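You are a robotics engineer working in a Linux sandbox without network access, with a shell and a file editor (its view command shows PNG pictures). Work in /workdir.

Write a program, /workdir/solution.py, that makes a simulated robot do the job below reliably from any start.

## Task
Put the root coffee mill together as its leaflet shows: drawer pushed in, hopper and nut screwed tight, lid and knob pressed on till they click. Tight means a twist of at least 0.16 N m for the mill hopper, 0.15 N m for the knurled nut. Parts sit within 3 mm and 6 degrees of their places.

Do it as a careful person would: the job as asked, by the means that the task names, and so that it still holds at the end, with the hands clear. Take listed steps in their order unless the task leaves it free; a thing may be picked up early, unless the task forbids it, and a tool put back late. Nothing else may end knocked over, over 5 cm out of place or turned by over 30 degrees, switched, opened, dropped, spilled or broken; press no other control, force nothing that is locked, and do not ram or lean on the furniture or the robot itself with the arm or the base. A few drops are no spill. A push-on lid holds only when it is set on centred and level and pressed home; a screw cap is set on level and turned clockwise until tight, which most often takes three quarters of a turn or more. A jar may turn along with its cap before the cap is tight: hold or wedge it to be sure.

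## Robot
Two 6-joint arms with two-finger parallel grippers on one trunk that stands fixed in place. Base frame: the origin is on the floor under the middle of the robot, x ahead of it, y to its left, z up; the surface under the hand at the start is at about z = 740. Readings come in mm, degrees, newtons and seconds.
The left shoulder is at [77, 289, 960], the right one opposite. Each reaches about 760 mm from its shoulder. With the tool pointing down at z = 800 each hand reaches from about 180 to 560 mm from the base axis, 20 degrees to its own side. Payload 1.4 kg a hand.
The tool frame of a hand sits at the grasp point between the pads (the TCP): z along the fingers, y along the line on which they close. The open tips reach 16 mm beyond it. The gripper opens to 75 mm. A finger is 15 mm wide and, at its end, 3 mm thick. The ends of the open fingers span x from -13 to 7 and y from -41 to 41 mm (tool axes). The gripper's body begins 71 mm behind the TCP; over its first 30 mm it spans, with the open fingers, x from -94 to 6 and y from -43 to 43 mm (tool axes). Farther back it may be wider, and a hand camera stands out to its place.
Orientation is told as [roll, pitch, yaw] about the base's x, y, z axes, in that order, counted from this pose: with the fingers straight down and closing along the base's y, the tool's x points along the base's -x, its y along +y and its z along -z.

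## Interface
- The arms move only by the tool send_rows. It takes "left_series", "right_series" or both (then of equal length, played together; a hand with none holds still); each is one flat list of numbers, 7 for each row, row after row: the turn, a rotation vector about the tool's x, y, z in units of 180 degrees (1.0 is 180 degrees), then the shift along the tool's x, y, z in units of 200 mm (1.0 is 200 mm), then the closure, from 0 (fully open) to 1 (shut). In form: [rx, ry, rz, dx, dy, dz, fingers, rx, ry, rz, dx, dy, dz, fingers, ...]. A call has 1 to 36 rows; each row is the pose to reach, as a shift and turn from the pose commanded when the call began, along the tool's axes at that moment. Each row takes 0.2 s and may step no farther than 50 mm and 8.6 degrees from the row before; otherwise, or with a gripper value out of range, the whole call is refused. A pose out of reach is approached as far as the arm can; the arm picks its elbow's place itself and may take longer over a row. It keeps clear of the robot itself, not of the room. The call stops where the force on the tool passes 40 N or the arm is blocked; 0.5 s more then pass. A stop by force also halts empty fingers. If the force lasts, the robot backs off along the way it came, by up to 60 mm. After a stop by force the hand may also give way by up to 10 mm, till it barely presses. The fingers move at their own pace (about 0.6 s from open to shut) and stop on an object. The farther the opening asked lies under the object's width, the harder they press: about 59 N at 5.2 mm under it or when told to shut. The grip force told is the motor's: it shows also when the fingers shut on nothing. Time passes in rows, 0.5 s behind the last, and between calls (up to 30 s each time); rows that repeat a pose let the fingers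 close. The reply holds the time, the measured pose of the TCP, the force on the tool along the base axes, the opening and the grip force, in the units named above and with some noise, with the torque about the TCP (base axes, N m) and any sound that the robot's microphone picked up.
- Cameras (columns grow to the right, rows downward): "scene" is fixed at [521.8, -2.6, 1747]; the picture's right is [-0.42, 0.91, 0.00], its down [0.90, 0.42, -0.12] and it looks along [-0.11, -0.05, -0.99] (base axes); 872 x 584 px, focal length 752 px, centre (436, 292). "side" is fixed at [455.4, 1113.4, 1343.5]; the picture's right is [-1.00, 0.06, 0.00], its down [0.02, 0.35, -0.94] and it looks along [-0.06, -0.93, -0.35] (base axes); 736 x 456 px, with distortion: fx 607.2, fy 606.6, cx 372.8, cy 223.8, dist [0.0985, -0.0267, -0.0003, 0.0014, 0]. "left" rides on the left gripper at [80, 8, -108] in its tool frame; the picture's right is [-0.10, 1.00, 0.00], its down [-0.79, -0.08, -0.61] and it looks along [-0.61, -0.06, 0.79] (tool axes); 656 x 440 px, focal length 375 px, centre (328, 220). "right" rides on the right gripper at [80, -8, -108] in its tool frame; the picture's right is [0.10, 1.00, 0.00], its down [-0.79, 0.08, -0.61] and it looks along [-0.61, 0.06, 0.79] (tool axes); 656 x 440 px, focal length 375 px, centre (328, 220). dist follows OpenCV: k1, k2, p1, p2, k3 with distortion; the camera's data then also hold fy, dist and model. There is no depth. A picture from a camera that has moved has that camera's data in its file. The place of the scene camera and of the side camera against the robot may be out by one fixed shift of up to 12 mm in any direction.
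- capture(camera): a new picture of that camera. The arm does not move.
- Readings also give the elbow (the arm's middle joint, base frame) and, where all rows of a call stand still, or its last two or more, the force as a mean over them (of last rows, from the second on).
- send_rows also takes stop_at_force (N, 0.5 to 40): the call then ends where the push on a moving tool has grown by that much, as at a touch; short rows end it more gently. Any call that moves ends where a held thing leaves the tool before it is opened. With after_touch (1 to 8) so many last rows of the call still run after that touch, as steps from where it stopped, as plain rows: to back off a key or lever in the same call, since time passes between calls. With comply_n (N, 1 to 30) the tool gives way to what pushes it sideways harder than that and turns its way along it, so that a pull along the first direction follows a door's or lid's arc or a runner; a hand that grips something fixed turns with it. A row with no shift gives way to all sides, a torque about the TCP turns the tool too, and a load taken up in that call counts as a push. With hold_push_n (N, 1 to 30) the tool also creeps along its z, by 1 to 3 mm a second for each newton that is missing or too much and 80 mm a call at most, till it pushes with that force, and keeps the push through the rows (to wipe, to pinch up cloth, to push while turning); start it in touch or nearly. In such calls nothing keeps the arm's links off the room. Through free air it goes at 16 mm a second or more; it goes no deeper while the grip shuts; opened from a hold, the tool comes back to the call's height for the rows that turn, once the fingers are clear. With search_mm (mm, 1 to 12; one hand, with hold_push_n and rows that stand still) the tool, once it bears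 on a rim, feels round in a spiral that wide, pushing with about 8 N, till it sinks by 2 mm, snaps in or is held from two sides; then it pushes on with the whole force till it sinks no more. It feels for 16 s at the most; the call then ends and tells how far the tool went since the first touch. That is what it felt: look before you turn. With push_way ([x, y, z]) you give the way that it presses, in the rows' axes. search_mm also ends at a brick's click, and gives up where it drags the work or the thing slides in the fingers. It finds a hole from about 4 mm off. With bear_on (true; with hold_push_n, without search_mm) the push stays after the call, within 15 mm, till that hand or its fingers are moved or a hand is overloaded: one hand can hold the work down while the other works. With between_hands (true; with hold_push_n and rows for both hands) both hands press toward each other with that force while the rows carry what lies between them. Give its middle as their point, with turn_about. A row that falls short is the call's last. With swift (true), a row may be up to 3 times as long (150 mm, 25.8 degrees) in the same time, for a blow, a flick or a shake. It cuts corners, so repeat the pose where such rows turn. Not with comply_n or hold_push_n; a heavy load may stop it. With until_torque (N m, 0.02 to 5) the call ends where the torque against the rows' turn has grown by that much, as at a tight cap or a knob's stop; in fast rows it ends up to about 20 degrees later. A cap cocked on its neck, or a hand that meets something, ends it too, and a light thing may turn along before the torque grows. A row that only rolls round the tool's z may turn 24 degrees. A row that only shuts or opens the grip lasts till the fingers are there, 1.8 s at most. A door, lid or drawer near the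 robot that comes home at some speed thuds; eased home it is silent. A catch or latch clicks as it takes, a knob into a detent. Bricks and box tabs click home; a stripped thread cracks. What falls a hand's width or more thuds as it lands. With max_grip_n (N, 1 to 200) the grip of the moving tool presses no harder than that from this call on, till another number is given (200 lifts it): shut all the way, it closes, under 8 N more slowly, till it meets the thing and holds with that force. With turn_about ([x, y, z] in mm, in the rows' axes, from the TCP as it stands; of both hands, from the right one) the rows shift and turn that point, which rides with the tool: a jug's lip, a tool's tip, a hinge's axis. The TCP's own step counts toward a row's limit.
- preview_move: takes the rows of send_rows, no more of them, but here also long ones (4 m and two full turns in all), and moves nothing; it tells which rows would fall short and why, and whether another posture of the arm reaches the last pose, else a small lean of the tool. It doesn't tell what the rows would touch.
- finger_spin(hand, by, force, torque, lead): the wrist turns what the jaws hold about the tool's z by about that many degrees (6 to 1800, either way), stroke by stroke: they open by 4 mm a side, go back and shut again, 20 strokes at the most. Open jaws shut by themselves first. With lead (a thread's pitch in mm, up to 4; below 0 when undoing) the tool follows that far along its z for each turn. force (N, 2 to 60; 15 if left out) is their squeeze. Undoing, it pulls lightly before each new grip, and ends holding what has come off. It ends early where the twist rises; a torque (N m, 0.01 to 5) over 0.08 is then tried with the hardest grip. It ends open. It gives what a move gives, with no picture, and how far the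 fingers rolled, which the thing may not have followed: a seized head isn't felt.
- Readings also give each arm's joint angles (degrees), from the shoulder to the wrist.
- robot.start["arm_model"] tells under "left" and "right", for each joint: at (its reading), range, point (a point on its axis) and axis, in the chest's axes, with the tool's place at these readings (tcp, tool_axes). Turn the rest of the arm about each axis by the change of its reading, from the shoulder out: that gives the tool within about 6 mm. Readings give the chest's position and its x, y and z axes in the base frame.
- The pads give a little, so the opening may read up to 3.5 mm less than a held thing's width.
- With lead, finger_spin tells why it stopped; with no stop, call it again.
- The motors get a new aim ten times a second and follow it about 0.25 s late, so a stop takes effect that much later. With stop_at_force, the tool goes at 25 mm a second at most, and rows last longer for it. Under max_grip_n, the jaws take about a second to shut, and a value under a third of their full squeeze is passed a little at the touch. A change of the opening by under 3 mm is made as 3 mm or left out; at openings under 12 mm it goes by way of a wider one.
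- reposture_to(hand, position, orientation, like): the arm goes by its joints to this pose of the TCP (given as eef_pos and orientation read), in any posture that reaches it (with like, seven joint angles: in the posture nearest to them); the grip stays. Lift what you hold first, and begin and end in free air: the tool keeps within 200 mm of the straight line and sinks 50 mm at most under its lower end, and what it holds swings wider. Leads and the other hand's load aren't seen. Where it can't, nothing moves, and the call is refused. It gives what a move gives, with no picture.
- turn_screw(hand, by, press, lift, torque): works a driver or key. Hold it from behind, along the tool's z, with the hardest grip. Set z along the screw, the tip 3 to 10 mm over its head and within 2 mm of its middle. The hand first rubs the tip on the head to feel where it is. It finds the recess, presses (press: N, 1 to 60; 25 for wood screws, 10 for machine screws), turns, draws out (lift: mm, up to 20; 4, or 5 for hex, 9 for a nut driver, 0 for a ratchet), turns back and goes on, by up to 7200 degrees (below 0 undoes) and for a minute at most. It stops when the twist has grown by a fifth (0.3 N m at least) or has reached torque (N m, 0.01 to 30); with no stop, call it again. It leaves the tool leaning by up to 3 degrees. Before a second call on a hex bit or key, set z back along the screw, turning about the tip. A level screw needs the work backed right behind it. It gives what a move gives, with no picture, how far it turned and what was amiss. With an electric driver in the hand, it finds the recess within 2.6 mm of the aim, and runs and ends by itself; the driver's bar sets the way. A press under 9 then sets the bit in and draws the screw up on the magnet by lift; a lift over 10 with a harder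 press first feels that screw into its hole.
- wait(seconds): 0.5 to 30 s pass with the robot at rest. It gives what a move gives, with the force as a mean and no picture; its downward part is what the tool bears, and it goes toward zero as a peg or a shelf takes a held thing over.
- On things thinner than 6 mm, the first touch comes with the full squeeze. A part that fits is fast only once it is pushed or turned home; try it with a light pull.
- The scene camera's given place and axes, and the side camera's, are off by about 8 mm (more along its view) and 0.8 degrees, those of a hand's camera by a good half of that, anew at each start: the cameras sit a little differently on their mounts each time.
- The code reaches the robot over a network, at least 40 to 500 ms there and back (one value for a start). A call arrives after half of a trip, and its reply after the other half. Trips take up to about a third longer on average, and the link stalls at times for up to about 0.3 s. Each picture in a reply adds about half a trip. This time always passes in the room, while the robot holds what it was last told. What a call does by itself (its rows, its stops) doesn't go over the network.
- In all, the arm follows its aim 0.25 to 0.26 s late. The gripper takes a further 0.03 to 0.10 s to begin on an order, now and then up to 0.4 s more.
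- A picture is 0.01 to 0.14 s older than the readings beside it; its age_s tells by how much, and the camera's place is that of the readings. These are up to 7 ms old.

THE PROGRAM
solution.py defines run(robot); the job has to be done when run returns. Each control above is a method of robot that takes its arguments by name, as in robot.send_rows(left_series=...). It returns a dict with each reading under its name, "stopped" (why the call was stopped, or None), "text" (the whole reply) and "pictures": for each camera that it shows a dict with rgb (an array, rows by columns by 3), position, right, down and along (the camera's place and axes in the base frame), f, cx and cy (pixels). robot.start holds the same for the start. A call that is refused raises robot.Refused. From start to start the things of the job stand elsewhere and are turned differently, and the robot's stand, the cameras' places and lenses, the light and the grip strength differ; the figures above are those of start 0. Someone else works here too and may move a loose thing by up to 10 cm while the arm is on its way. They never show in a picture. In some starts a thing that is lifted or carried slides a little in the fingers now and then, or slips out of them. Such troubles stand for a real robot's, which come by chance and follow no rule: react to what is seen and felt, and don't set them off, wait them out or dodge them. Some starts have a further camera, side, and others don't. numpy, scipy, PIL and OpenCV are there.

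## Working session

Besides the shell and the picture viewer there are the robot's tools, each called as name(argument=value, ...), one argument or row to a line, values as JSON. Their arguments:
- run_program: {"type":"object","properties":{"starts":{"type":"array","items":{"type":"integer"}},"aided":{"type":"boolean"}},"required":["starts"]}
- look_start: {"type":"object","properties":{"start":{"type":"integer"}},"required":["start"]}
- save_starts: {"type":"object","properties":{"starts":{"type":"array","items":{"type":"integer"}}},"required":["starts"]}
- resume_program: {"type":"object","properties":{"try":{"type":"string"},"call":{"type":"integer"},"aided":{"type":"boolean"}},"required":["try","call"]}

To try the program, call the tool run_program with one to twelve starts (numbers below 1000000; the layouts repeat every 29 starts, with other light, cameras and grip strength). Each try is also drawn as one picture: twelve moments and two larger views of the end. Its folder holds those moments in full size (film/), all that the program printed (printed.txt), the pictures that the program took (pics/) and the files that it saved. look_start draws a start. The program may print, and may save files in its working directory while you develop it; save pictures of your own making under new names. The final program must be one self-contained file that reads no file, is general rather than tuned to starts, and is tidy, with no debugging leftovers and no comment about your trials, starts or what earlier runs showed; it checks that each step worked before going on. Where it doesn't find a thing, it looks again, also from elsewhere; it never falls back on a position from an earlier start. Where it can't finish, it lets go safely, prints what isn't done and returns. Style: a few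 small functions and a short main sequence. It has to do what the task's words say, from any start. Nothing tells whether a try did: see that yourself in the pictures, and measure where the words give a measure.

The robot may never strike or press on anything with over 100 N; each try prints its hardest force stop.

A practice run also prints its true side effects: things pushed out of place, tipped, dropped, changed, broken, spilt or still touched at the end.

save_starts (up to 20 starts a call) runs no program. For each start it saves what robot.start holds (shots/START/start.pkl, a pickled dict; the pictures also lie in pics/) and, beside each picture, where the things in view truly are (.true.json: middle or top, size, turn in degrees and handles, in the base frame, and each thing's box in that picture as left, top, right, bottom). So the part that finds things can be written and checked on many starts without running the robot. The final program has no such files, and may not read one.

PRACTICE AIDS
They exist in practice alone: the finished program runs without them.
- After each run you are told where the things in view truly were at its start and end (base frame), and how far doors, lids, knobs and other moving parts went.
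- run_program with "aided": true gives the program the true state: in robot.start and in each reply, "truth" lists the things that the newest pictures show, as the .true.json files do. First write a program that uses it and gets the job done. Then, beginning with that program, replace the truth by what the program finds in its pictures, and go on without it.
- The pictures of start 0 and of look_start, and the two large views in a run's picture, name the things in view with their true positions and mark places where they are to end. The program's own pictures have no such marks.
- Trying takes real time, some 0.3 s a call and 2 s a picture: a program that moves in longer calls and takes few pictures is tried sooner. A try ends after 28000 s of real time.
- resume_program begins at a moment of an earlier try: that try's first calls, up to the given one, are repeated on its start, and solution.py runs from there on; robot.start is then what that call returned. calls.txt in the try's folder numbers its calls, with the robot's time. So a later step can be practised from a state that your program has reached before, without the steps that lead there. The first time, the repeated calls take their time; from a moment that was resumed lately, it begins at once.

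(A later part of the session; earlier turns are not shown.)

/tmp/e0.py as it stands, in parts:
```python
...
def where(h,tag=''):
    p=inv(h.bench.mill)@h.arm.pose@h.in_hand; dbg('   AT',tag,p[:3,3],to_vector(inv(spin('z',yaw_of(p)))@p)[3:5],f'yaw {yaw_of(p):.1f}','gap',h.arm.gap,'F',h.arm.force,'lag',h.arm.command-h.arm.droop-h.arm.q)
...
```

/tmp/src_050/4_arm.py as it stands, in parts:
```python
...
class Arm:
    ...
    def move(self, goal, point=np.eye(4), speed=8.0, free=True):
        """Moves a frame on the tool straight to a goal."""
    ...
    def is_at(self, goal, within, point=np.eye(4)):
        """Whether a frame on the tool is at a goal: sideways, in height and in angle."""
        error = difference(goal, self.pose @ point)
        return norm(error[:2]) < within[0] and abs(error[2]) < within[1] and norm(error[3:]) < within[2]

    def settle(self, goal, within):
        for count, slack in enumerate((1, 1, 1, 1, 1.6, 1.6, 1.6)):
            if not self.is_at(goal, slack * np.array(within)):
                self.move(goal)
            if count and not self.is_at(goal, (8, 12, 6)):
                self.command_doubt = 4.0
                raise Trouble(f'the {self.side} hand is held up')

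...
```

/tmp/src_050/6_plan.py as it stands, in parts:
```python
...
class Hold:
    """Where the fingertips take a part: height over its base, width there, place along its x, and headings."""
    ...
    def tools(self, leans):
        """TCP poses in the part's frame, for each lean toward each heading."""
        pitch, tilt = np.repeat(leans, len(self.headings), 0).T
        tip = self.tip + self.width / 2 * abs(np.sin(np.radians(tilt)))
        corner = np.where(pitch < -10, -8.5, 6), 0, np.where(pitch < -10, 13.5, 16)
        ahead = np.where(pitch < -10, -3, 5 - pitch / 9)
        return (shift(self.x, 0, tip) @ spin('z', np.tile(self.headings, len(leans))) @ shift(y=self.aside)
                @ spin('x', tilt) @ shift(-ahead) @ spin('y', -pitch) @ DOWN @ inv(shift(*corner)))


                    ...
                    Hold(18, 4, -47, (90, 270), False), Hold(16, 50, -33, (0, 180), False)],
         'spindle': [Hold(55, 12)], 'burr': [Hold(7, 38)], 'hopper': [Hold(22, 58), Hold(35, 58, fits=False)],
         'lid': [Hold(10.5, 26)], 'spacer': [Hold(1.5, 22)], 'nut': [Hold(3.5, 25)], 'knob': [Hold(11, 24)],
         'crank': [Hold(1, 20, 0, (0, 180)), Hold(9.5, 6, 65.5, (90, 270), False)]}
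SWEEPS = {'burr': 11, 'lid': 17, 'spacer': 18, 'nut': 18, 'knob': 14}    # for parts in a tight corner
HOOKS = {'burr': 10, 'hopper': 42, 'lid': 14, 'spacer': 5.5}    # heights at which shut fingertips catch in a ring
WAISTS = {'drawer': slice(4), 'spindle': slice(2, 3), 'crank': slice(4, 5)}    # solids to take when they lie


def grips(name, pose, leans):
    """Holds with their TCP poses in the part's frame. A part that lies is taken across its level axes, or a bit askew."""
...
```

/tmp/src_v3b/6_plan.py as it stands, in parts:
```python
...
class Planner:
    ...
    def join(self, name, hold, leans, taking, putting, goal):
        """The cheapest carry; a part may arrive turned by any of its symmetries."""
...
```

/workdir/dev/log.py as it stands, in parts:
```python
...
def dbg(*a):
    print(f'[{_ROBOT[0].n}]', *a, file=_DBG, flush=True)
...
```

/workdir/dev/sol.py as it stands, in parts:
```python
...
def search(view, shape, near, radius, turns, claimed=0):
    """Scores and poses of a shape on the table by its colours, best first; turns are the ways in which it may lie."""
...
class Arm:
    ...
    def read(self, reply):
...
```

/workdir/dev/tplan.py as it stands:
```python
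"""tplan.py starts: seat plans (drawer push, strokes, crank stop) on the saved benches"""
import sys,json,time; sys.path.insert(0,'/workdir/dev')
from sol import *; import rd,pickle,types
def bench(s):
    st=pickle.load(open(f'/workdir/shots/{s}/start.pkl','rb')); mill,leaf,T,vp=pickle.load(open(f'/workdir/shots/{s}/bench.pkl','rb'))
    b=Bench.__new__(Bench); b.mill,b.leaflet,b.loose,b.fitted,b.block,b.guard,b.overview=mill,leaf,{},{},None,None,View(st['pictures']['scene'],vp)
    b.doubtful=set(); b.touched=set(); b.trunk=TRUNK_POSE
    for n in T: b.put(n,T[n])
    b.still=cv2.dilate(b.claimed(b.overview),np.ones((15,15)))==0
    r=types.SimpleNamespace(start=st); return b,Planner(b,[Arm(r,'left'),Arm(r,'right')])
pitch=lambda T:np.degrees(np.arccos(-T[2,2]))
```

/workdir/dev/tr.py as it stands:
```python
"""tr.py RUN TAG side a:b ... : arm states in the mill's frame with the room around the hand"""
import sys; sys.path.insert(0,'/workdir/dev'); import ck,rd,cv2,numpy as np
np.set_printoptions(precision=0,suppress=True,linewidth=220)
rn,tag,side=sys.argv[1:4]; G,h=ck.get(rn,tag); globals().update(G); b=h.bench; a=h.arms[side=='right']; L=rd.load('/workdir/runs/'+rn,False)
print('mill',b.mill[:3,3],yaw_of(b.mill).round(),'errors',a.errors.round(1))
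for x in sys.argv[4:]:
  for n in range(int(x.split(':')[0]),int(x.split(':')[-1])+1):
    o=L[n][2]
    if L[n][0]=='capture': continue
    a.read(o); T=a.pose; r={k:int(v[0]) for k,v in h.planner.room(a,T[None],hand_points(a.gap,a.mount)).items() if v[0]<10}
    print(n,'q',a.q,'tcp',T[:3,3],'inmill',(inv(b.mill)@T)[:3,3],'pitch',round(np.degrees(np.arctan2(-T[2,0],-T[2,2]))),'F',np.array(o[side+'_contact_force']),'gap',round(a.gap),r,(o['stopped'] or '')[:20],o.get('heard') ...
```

View /workdir/runs/050_start173/film.png

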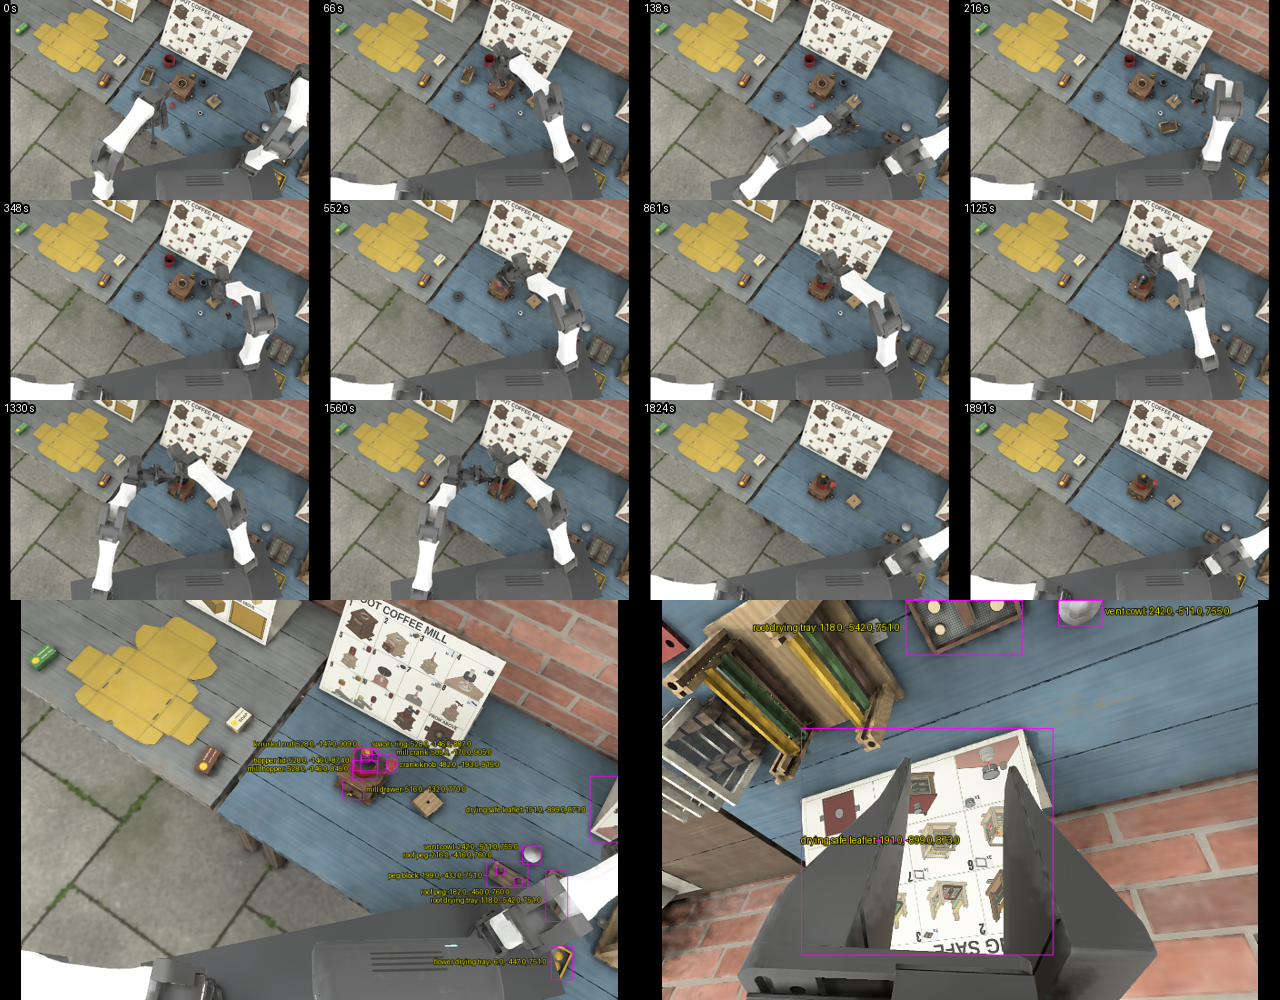

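```bash
cd /workdir && p(){ awk -F'[][]' -v a=$2 -v b=$3 '$2>=a && $2<=b' runs/050_start$1/dbg.txt | grep -v "fit mill s=0.00" | sed 's/  */ /g' | cut -c1-110; }; p 161 92 98; echo; p 161 113 121; echo; OMP_NUM_THREADS=1 python3 dev/tr.py 050_start161 2 right 93:99 115:122 144:147; rm -f /tmp/a.png; OMP_NUM_THREADS=1 python3 dev/ov.py 050_start161 92:98 113:121 -k4 -z1.3 -w330 -c328,200
```

```text
[93] follow r 40 miss [-0.8 -0.4 -0.7] 
[94] fit burr s=0.56 n=234 d=[-0.5 -0. 0.6 0.3 -0.2 0.1]
[95] follow r 2 miss [5.1 0.8 8. ] 
[96] fit burr s=0.53 n=233 d=[ 0. 0.8 -0.7 0.1 -0.1 0.1]
[97] follow r 1 miss [ 0.5 -0.1 1. ] 
[97] t=335 take
[98] TROUBLE the fingers missed the burr
[98] t=337 recover

[114] follow r 38 miss [ 1.1 -1.7 5.4] 
[116] follow r 7 miss [-3.4 -0.4 -5.1] 
[117] fit burr s=0.51 n=234 d=[-0.5 1.7 0.6 -0.1 -0.4 -0. ]
[118] follow r 1 miss [-1.9 0.4 -3.4] 
[119] fit burr s=0.51 n=234 d=[ 0.4 -0.3 -0. 0. -0.1 -0.1]
[120] follow r 0 miss [-0.3 0.4 1.3] 
[120] t=417 take
[121] TROUBLE the fingers missed the burr
[121] t=419 recover

mill [ 491. -107.  740.] 135.0 errors [-0.  0.  0.  3.  0. -1.  9.  5. -1.]
93 q [ 16.  69.  50.  17.  22. -39.] tcp [676. -84. 787.] inmill [-115. -147.   47.] pitch 45 F [-0.  1. -1.] gap 52 {'hopper': 9}   
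95 q [ 16.  70.  50.  14.  23. -39.] tcp [681. -81. 780.] inmill [-116. -152.   40.] pitch 46 F [-2. -0. -0.] gap 52 {'burr': 8, 'hopper': 5}   
97 q [ 16.  70.  51.  13.  23. -39.] tcp [677. -83. 768.] inmill [-114. -148.   28.] pitch 45 F [10.  3. -0.] gap 52 {'burr': 3, 'hopper': 3}   
98 q [ 16.  70.  51.  13.  23. -39.] tcp [677. -82. 769.] inmill [-114. -149.   29.] pitch 46 F [-1. -1. -1.] gap 3 {'burr': -3, 'hopper': 3}   
99 q [ 16.  70.  51.  13.  23. -39.] tcp [677. -82. 769.] inmill [-114. -149.   29.] pitch 46 F [-1.  0. -1.] gap 17 {'burr': -3, 'hopper': 3}   
116 q [ 22.  71.  48.  14. -23.  39.] tcp [688. -88. 782.] inmill [-126. -152.   42.] pitch 47 F [-3. -1.  0.] gap 51 {'mill': 1}   
118 q [ 22.  72.  49.  12. -23.  39.] tcp [688. -85. 768.] inmill [-124. -155.   28.] pitch 47 F [-2. -1. -0.] gap 51 {'burr': 6, 'mill': 4}   
120 q [ 22.  72.  48.  12. -23.  39.] tcp [690. -85. 769.] inmill [-125. -156.   29.] pitch 48 F [-2. -2. -1.] gap 51 {'burr': 6, 'mill': 5}   
121 q [ 22.  72.  48.  12. -23.  39.] tcp [691. -85. 770.] inmill [-126. -157.   30.] pitch 48 F [ 1.  0. -1.] gap 2 {'burr': -2, 'mill': 6}   
122 q [ 22.  72.  48.  12. -24.  39.] tcp [690. -84. 770.] inmill [-125. -157.   30.] pitch 48 F [-5. -2.  0.] gap 16 {'burr': -3, 'mill': 6}   
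144 q [ 23.  74.  46.  11. -18.  33.] tcp [692. -69. 764.] inmill [-115. -169.   24.] pitch 47 F [-8. -2. -0.] gap 52 {'burr': -6, 'mill': 1, 'table': 8}   
145 q [ 23.  74.  46.  10. -18.  33.] tcp [693. -68. 764.] inmill [-115. -170.   24.] pitch 48 F [-8. -4. -0.] gap 52 {'burr': -6, 'mill': 2, 'table': 8}   
146 q [ 23.  74.  45.  11. -18.  33.] tcp [693. -68. 766.] inmill [-115. -170.   26.] pitch 48 F [-3. -2. -1.] gap 52 {'burr': -6, 'mill': 2, 'table': 9}   
147 q [ 23.  74.  45.  11. -18.  33.] tcp [693. -68. 766.] inmill [-116. -170.   26.] pitch 48 F [-2. -1. -2.] gap 37 {'burr': -8, 'mill': 2, 'table': 9}   
```

View /tmp/a.png

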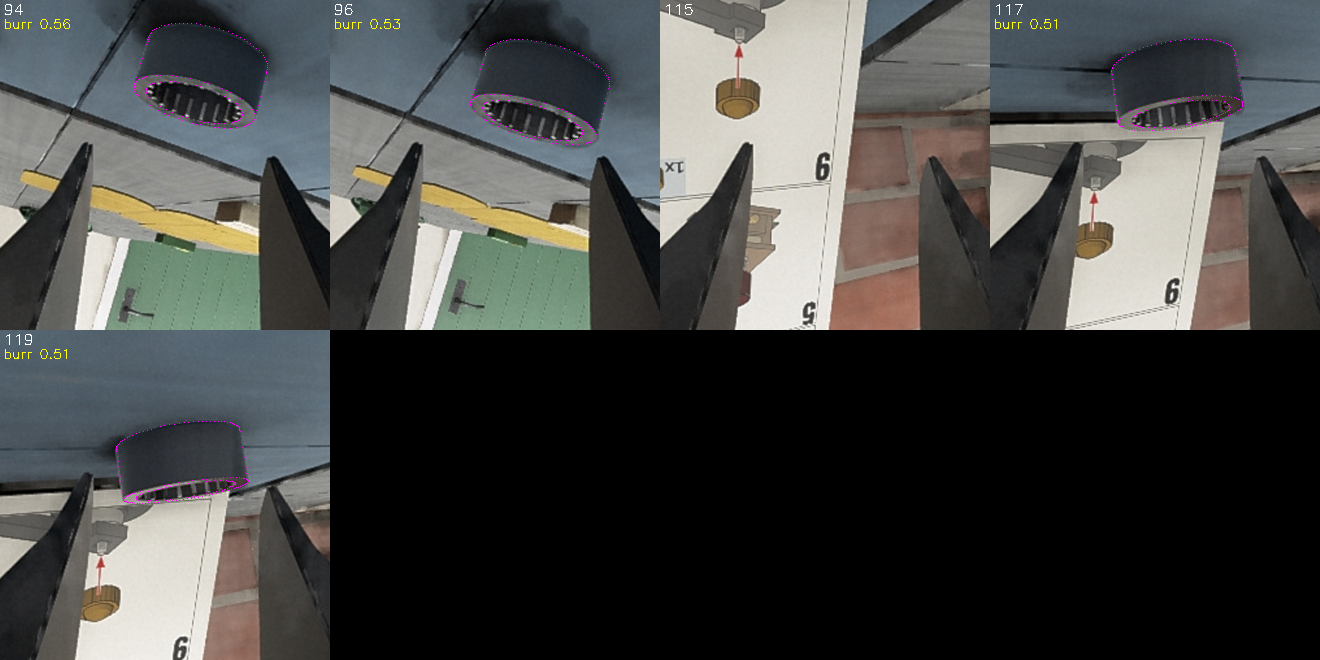

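```bash
cd /workdir && python3 - <<'E'
# grips on the table in recent runs: pitch, last settle miss, outcome
import glob,re
rows=[]
for p in sorted(glob.glob('runs/04[59]_*/dbg.txt')+glob.glob('runs/050_*/dbg.txt')):
    L=open(p).read().split('\n'); c=None; miss=None
    for i,l in enumerate(L):
        m=re.search(r'CARRY (\w+) (\w+) pitch (-?\d+) (-?\d+) cost ([\d.]+) tip (\d+)(.*)',l)
        if m: c=m.groups()
        if ' follow ' in l: miss=l.split('miss')[1]
        if l.endswith(' take') and c:
            nxt=' '.join(L[i+1:i+3]); bad='missed' in nxt
            rows.append((c[0],int(c[2]),bad,p.split('/')[1],l.split()[0],miss.strip(),c[5],'sweep' in c[6]))
for lo,hi in ((-40,-11),(-10,29),(30,39),(40,44),(45,47),(48,70)):
    R=[r for r in rows if lo<=r[1]<=hi]; print(lo,hi,len(R),sum(r[2] for r in R))
for r in rows:
    if r[2] or r[1]>=45: print(*r)
E
```

```text
-40 -11 18 1
-10 29 229 1
30 39 117 1
40 44 1 0
45 47 25 1
48 70 21 3
hopper 45 False 045_start20 [187] [-0.8  0.3  0.8] 22 False
nut 48 False 045_start20 [618] [-0.1  1.4 -0.8] 4 False
hopper 45 False 045_start61 [140] [ 0.3 -0.2 -1.2] 22 False
hopper 45 False 045_start63 [194] [-2.  -0.4 -2.6] 22 False
hopper 53 False 045_start7 [154] [0.1 0.5 0.6] 22 False
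spacer 45 False 045_start7 [393] [ 0.4 -0.2  0.3] 2 False
crank 45 False 045_start7 [510] [-0.4 -0.7  0.2] 1 False
hopper 50 False 045_start72 [202] [-0.2  0.3  1.1] 33 False
hopper 45 False 045_start72 [227] [-0.5  0.1 -0.6] 25 False
crank 45 False 045_start72 [462] [-0.4 -1.2 -0.4] 1 False
nut 50 False 045_start72 [501] [-0.9 -0.4 -1.2] 4 False
burr 53 False 045_start74 [119] [-2.2 -1.3 -3.8] 7 False
knob 45 False 045_start74 [590] [-1.  -0.3  1.3] 11 False
hopper 63 False 045_start76 [208] [ 0.4 -0.1  0.4] 35 False
hopper 45 False 045_start86 [157] [ 0.2 -0.6  0.3] 22 False
hopper 53 False 049_start116 [162] [-1.2  0.7 -3.7] 22 False
spindle 45 False 049_start120 [69] [-1.  -1.2 -0. ] 55 False
burr 45 False 049_start120 [101] [-1.2  0.7 -1. ] 7 False
hopper 45 False 049_start124 [388] [-1.2 -1.  -0.2] 22 False
nut 45 False 049_start124 [599] [-0.7 -0.3 -0.2] 4 False
nut 45 False 049_start124 [623] [ 0.2 -1.  -1.2] 4 False
hopper 53 False 049_start125 [177] [0.2 0.8 0.8] 22 False
knob 15 True 049_start126 [524] [0.8 0.2 1.1] 11 False
hopper 53 False 049_start129 [157] [-1.7  0.3 -2.6] 22 False
knob 48 False 049_start129 [710] [ 1.7 -1.8 -0.6] 11 False
crank 45 False 049_start137 [285] [-0.8 -0.  -0.4] 1 False
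hopper 45 False 049_start139 [186] [1.2 0.6 2. ] 22 False
nut 45 False 049_start139 [411] [-0.1  0.   1. ] 4 False
nut 45 False 049_start140 [361] [ 1.  -0.7  0.2] 4 False
knob 38 True 049_start142 [559] [1.1 1.1 3.8] 11 False
hopper 53 False 050_start148 [182] [-0.4 -0.5  1.3] 22 False
hopper 53 False 050_start150 [185] [ 0.1 -0.   1.2] 22 False
drawer 50 False 050_start151 [30] [ 1.2 -0.5 -1. ] 16 False
hopper 53 False 050_start152 [132] [0.1 0.  0.8] 22 False
spacer 48 True 050_start152 [368] [ 0.4 -0.3  0.4] 2 False
spacer 45 False 050_start152 [391] [-0.9 -0.  -1.4] 2 False
drawer 45 False 050_start159 [27] [-1.5  0.2 -0. ] 16 False
crank 45 False 050_start159 [345] [-1.1  0.4  0.4] 1 False
nut 50 True 050_start159 [388] [0.9 0.2 6.6] 4 True
nut 48 False 050_start159 [411] [-1.1 -0.3 -0.8] 4 True
burr 45 True 050_start161 [97] [ 0.5 -0.1  1. ] 7 False
burr 48 True 050_start161 [120] [-0.3  0.4  1.3] 7 False
burr 48 False 050_start161 [146] [-0.8  0.2 -1.3] 7 False
hopper 63 False 050_start163 [109] [ 0.2 -1.2 -1.4] 35 False
hopper 45 False 050_start165 [146] [0.2 0.5 0.6] 22 False
nut 53 False 050_start165 [355] [-1.2  0.5 -0.5] 4 False
burr -35 True 050_start172 [156] [2.4 1.3 5.8] 7 False
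crank 45 False 050_start172 [447] [-0.5  0.5 -0.7] 5 False
hopper 45 False 050_start173 [157] [ 0.1  0.6 -1.2] 22 False
```

```bash
cd /workdir && grep "CARRY" runs/050_start172/dbg.txt | head -3 | sed 's/  */ /g'; awk -F'[][]' '$2>=95 && $2<=130' runs/050_start172/dbg.txt | grep -v "fit mill" | sed 's/  */ /g; s/ lag.*//' | cut -c1-100 | tail -32; OMP_NUM_THREADS=1 python3 dev/tr.py 050_start172 2 right 97:112 146:157 | sed 's/inmill \[[^]]*\]//; s/  */ /g' | cut -c1-150
```

```text
[17] CARRY crank right pitch 0 0 cost 3.3 tip 10 ('aside', array([ 371.5, -239.9]), 0)
[33] CARRY drawer right pitch 0 0 cost 0.7 tip 26 SEAT
[67] CARRY spindle right pitch 15 15 cost 0.4 tip 55 SEAT
[113] (wide) 0.39 0.44 [-0.3 0.2 -2.7 2. 0.6 0. ]
[113] AT [ -1.9 -0.4 180.1] [-0.1 0.1] yaw 89.8 gap 36.7
[114] follow r 15 miss [ 0.1 0.6 -0.9] 
[115] fit burr s=0.35 n=221 d=[-0.5 0.2 -0.8 1.6 0.1 0. ]
[115] (wide) 0.35 0.40 [ -0.1 -3.2 -1.7 -12.6 -0. -0. ]
[115] AT [ 0.7 -0.8 101.2] [-1. 0.9] yaw 89.8 gap 36.7
[116] fit burr s=0.39 n=241 d=[-0.6 0.3 -0.6 1.7 0.1 0. ]
[116] AT [ 0.8 -0.9 101.5] [-1. 1.] yaw 89.8 gap 36.7
[117] follow r 1 miss [0.5 1. 1.6] 
[118] fit burr s=0.36 n=205 d=[-0.1 -0.3 -2. 0.2 0. -0. ]
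[118] (wide) 0.36 0.44 [ 0.2 0.6 -1.7 3.7 -0.6 0. ]
[118] AT [-0.3 -1. 95.4] [ 1. -1.] yaw 90.0 gap 36.7
[119] follow r 1 miss [-0.5 0.7 -0. ] 
[120] fit burr s=0.38 n=202 d=[-0.1 -0.3 -2.3 -0.1 0.1 -0. ]
[120] (wide) 0.38 0.43 [-0.2 -0.3 -3.2 -0.3 0.4 -0. ]
[120] AT [ 1.7 -0.3 94.7] [ 0.1 -0.4] yaw 90.0 gap 36.7
[121] follow r 0 miss [ 0.5 0.8 -0.1] 
[122] fit burr s=0.40 n=236 d=[-1. 0.8 1.2 2.5 0.1 0. ]
[122] AT [ 1.1 -0.5 98.3] [-1.8 1.7] yaw 90.0 gap 36.7
[123] follow r 2 miss [1.2 0. 0.6] 
[124] fit burr s=0.32 n=203 d=[-0.2 -0.2 -1. -0.5 -0. -0. ]
[124] AT [-2.2 -0.8 93.7] [ 2.3 -1.8] yaw 90.0 gap 36.7
[125] follow r 2 miss [-0.6 0.7 -1.5] 
[126] TROUBLE the burr has shifted in the fingers
[126] fit burr s=0.24 n=215 d=[-0.3 -0.3 -0.5 -0.1 0. 0. ]
[126] (wide) 0.24 0.30 [-0.8 -1.6 1. -6.5 0.2 0. ]
[126] t=426 recover
[127] follow r 17 miss [ 0.1 -0.1 -0.5] 
[127] t=434 put_down
[128] follow r 74 miss [3.1 1.1 0.4] 
[129] follow r 28 miss [1.7 0.7 0.5] 
[130] follow r 4 miss [-2.8 0.2 6.1] contact
mill [ 453. -144. 740.] 135.0 errors [ 1. 0. -0. -1. -1. 2. -10. -0. 1.]
98 q [ 28. 18. 130. 48. 1. -3.] tcp [ 211. -216. 816.] pitch -15 F [-1. -1. 0.] gap 52 {} 
99 q [ 33. 36. 119. 55. -4. -11.] tcp [ 210. -221. 789.] pitch -30 F [-1. -0. -1.] gap 52 {} 
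101 q [ 35. 38. 123. 50. -3. -10.] tcp [ 196. -221. 774.] pitch -30 F [-1. -0. -1.] gap 52 {'burr': 5} 
103 q [ 35. 38. 122. 50. -3. -10.] tcp [ 197. -221. 770.] pitch -30 F [-0. -0. -2.] gap 52 {'burr': 5} 
104 q [ 35. 38. 122. 50. -3. -10.] tcp [ 197. -221. 770.] pitch -30 F [-1. 1. -0.] gap 37 {'burr': -2} 
105 q [ 33. 36. 118. 56. -4. -12.] tcp [ 215. -220. 793.] pitch -30 F [-0. -1. -1.] gap 37 {} 
107 q [ 4. 29. 85. 65. 31. 93.] tcp [ 450. -148. 956.] pitch -30 F [ 5. -0. 0.] gap 37 {} 
108 q [ 4. 29. 84. 65. 31. 93.] tcp [ 449. -147. 956.] pitch -30 F [-2. -0. -0.] gap 37 {} 
111 q [ 4. 31. 84. 64. 31. 94.] tcp [ 454. -146. 946.] pitch -30 F [ 4. -2. -1.] gap 37 {} 
146 q [ 7. 38. 121. 56. 15. 18.] tcp [ 207. -226. 791.] pitch -36 F [ 1. -1. -1.] gap 52 {} 
148 q [ 7. 39. 124. 50. 15. 18.] tcp [ 199. -225. 774.] pitch -35 F [1. 0. 1.] gap 52 {'burr': 2, 'crank': 3} 
150 q [ 7. 39. 124. 50. 15. 18.] tcp [ 199. -225. 774.] pitch -35 F [2. 0. 5.] gap 52 {'burr': 2, 'crank': 3} 
151 q [ 7. 39. 124. 50. 16. 18.] tcp [ 199. -225. 774.] pitch -35 F [ 0. -1. 7.] gap 52 {'burr': 2, 'crank': 3} 
152 q [ 7. 39. 124. 50. 16. 18.] tcp [ 199. -224. 774.] pitch -35 F [ 2. -2. 11.] gap 52 {'burr': 2, 'crank': 3} 
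153 q [ 7. 40. 123. 51. 16. 18.] tcp [ 198. -224. 775.] pitch -36 F [ 2. -2. 13.] gap 52 {'burr': 3, 'crank': 3} 
154 q [ 7. 39. 124. 50. 16. 18.] tcp [ 198. -224. 774.] pitch -35 F [ 0. -2. 18.] gap 52 {'burr': 2, 'crank': 3} 
155 q [ 7. 40. 124. 50. 16. 18.] tcp [ 196. -224. 774.] pitch -35 F [ 2. -4. 20.] gap 52 {'burr': 2, 'crank': 4} 
156 q [ 7. 40. 124. 51. 16. 18.] tcp [ 196. -224. 775.] pitch -36 F [ 2. -3. 24.] gap 52 {'burr': 2, 'crank': 4} 
157 q [ 8. 43. 125. 51. 15. 19.] tcp [ 174. -226. 771.] pitch -40 F [-0. 0. 10.] gap 0 {'burr': -1, 'crank': 4, 'trunk': 3, 'table': 8} 
```

```bash
cd /workdir && python3 - <<'E'
import glob,re,numpy as np,collections
C=collections.Counter()
for p in sorted(glob.glob('runs/04[59]_*/dbg.txt')+glob.glob('runs/050_*/dbg.txt')):
    L=open(p).read().split('\n'); c=None; seq=[]
    for i,l in enumerate(L):
        m=re.search(r'CARRY (\w+) (\w+) pitch (-?\d+)',l)
        if m: c=m.groups()
        m=re.search(r'follow \w (\d+) miss \[(.*?)\]',l)
        if m: seq.append(np.array(m.group(2).split(),float)); continue
        kind='take' if l.endswith(' take') else 'twist' if ('TWIST' in l or 'PULL' in l) else None
        if kind and seq:
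            C[kind,len(seq)]+=1
            z=np.array(seq)[:,2]
            if len(seq)>=3 and (z[:3]>2).all() or len(seq)>4: print(p.split('/')[1],l.split()[0],kind,c,z,'MISS'*('missed' in ' '.join(L[i+1:i+3])))
        if 'EVENT' not in l: seq=[]
print(sorted(C.items()))
E
```

```text
045_start76 [477] take ('nut', 'right', '30') [5.6 6.6 3.  5.1] 
045_start86 [328] take ('crank', 'right', '-22') [2.5 2.7 2.4 2.2] 
049_start117 [604] twist ('nut', 'left', '30') [4.8 2.6 2.2] 
049_start125 [136] take ('burr', 'right', '30') [ 4.1  5.8  5.5 -1.3] 
050_start152 [715] twist ('nut', 'right', '38') [ 2.7  2.6  3.1 -2.4] 
050_start159 [345] take ('crank', 'right', '45') [1.2 1.8 3.5 1.7 0.4] 
050_start159 [388] take ('nut', 'left', '50') [8.3 8.1 7.6 7.5 7.3 6.9 6.6] MISS
050_start163 [193] take ('hopper', 'right', '23') [ 3.1  2.7  2.9  2.9 -0.6] 
050_start172 [156] take ('burr', 'right', '-35') [5.1 4.8 4.8 5.8 4.7 4.8 5.8] MISS
050_start172 [519] take ('crank', 'right', '-12') [3.4 2.8 2.7 2.5 2.4 2.2] 
[(('take', 1), 261), (('take', 2), 62), (('take', 3), 41), (('take', 4), 36), (('take', 5), 2), (('take', 6), 1), (('take', 7), 2), (('twist', 1), 214), (('twist', 2), 74), (('twist', 3), 20), (('twist', 4), 8)]
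```

```bash
cd /workdir && python3 - <<'E'
import sys; sys.path.insert(0,'/tmp'); from e import sub
sub('src/4_arm.py', """        for count, slack in enumerate((1, 1, 1, 1, 1.6, 1.6, 1.6)):
            if not self.is_at(goal, slack * np.array(within)):
                self.move(goal)
            if count and not self.is_at(goal, (8, 12, 6)):
                self.command_doubt = 4.0
""", """        \"\"\"Moves to a goal till the hand is there. One that stays too high rests on something, and must not bear down.\"\"\"
        too_high = 0
        for count, slack in enumerate((1, 1, 1, 1, 1.6, 1.6)):
            if self.is_at(goal, slack * np.array(within)):
                return
            self.move(goal)
            too_high += max((self.pose - goal)[2, 3], 0)
            if count and not self.is_at(goal, (8, 12 if too_high < 19 else 3.5, 6)):
                self.command_doubt = 4.0
""")
sub('src/6_plan.py', """        ahead = np.where(pitch < -10, -3, 5 - pitch / 9)
""", """        ahead = np.where(pitch < -10, -3, 5 - pitch / 9)
        ahead -= (self.tip < 12) * np.clip(pitch / 5 - 7.5, 0, 2)    # or flat fingers squeeze a low part away
""")
sub('src/6_plan.py', """         'spindle': [Hold(55, 12)], 'burr': [Hold(7, 38)], 'hopper': [Hold(22, 58), Hold(35, 58, fits=False)],
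         'lid': [Hold(10.5, 26)], 'spacer': [Hold(1.5, 22)], 'nut': [Hold(3.5, 25)], 'knob': [Hold(11, 24)],
         'crank': [Hold(1, 20, 0, (0, 180)), Hold(9.5, 6, 65.5, (90, 270), False)]}
""", """         'spindle': [Hold(55, 12)],
         'burr': [Hold(7, 38), Hold(2.5, 38, fits=False, cost=-1)],
         'hopper': [Hold(22, 58), Hold(35, 58, fits=False)],
         'lid': [Hold(10.5, 26)],
         'spacer': [Hold(1.5, 22)],
         'crank': [Hold(1, 20, 0, (0, 180)), Hold(9.5, 6, 65.5, (90, 270), False)],
         'nut': [Hold(3.5, 25), Hold(1.5, 25, fits=False, cost=-0.5)],
         'knob': [Hold(11, 24), Hold(7, 24, fits=False, cost=-1)]}
""")
E
dev/build.sh dev/log.py; cat dev/dry.py | head -30
```

```text
"""dry.py starts: the planner alone through the whole job"""
from tplan import *
import os
pit=lambda T:np.degrees(np.arctan2(-T[2,0],-T[2,2]))
for s in map(int,sys.argv[1:]):
    if not os.path.exists(f'/workdir/shots/{s}/bench.pkl'): continue
    b,P=bench(s); t0=time.time(); out=f'{s:2d} {b.mill[0,3]:.0f},{b.mill[1,3]:.0f},{yaw_of(b.mill):.0f}'; rnd=np.random.default_rng(s)
    for n in SHAPES:
        try:
            if n=='knob':
                d=P.handy_crank_direction(); out+=f' | dir {d}'; b.fitted['crank']=b.about_axis(d)@b.mill@HOMES['crank']
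            for k in range(6):
                c=P.next_carry(n); e=min(c.arm.joints_for(p@c.tool)[2] for p in (b.loose[c.name],c.goal))
                if not c.fits or c.cost>8 or e<40 or n=='knob': out+=f' | {c.name[:4]}{"" if c.fits else "~"} {c.arm.side[0]}{pit(c.goal@c.tool):.0f} c{c.cost:.0f} e{e:.0f}'
                if not c.fits: b.put(c.name,c.goal)
                else: break
        except Trouble as e: out+=' | !!'+str(e)
        del b.loose[n]; b.fitted[n]=b.home(n) if n!='crank' else c.goal
        if n=='spindle': b.fitted[n]=b.fitted[n]@spin('z',rnd.uniform(0,90))
        try:
            if n=='drawer': P.drawer_push()
            if n=='hopper': P.stroke(n)
            if n=='nut': P.stroke(n); b.fitted['crank']=b.fitted['crank']@spin('z',-45); P.crank_stop()
        except Trouble as e: out+=' | !!'+str(e)
    print(out,f'{time.time()-t0:.0f}s',flush=True)
```

```bash
cd /workdir/dev && export OMP_NUM_THREADS=1; (timeout 560 python3 dry.py $(seq 0 2 28) > /tmp/d0.txt 2>&1 &); timeout 560 python3 dry.py $(seq 1 2 27) > /tmp/d1.txt 2>&1; sleep 15; cat /tmp/d0.txt /tmp/d1.txt | wc -l; grep -c '!!' /tmp/d0.txt /tmp/d1.txt; cat /tmp/d0.txt /tmp/d1.txt | sort -n | python3 -c "
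import sys,re
for l in sys.stdin:
    P=l.strip().split(' | '); hard=[p for p in P[1:] if '!!' in p or (m:=re.search(r' c(\d+)',p)) and int(m.group(1))>11]
    if hard or len(P)<2: print(P[0],hard)"
```

```text
26
/tmp/d0.txt:0
/tmp/d1.txt:0
5 529,-145,135 ['nut~ r20 c16 e35']
6 493,-111,135 ['draw~ l50 c13 e43']
7 566,-113,135 ['spac~ r43 c20 e44']
13 531,-77,135 ['knob~ r48 c17 e45']
14 563,-110,135 ['nut~ l50 c23 e34']
16 494,-111,135 ['burr~ r48 c12 e46']
18 530,-148,135 ['hopp~ r63 c16 e42']
20 492,-112,135 ['spac~ r-35 c22 e77', 'nut~ r50 c15 e37']
```

```bash
cd /workdir && pgrep -f dry.py; cat /tmp/d0.txt /tmp/d1.txt | cut -c1-2 | sort -n | tr '\n' ' '; grep -c '!!' /tmp/d0.txt /tmp/d1.txt; cp -r src /tmp/src_051
```

```text
15996
16001
 0  1  2  3  5  6  7  8  9 10 11 12 13 14 15 16 17 18 19 20 21 22 23 24 25 26 27 /tmp/d0.txt:0
/tmp/d1.txt:0
```

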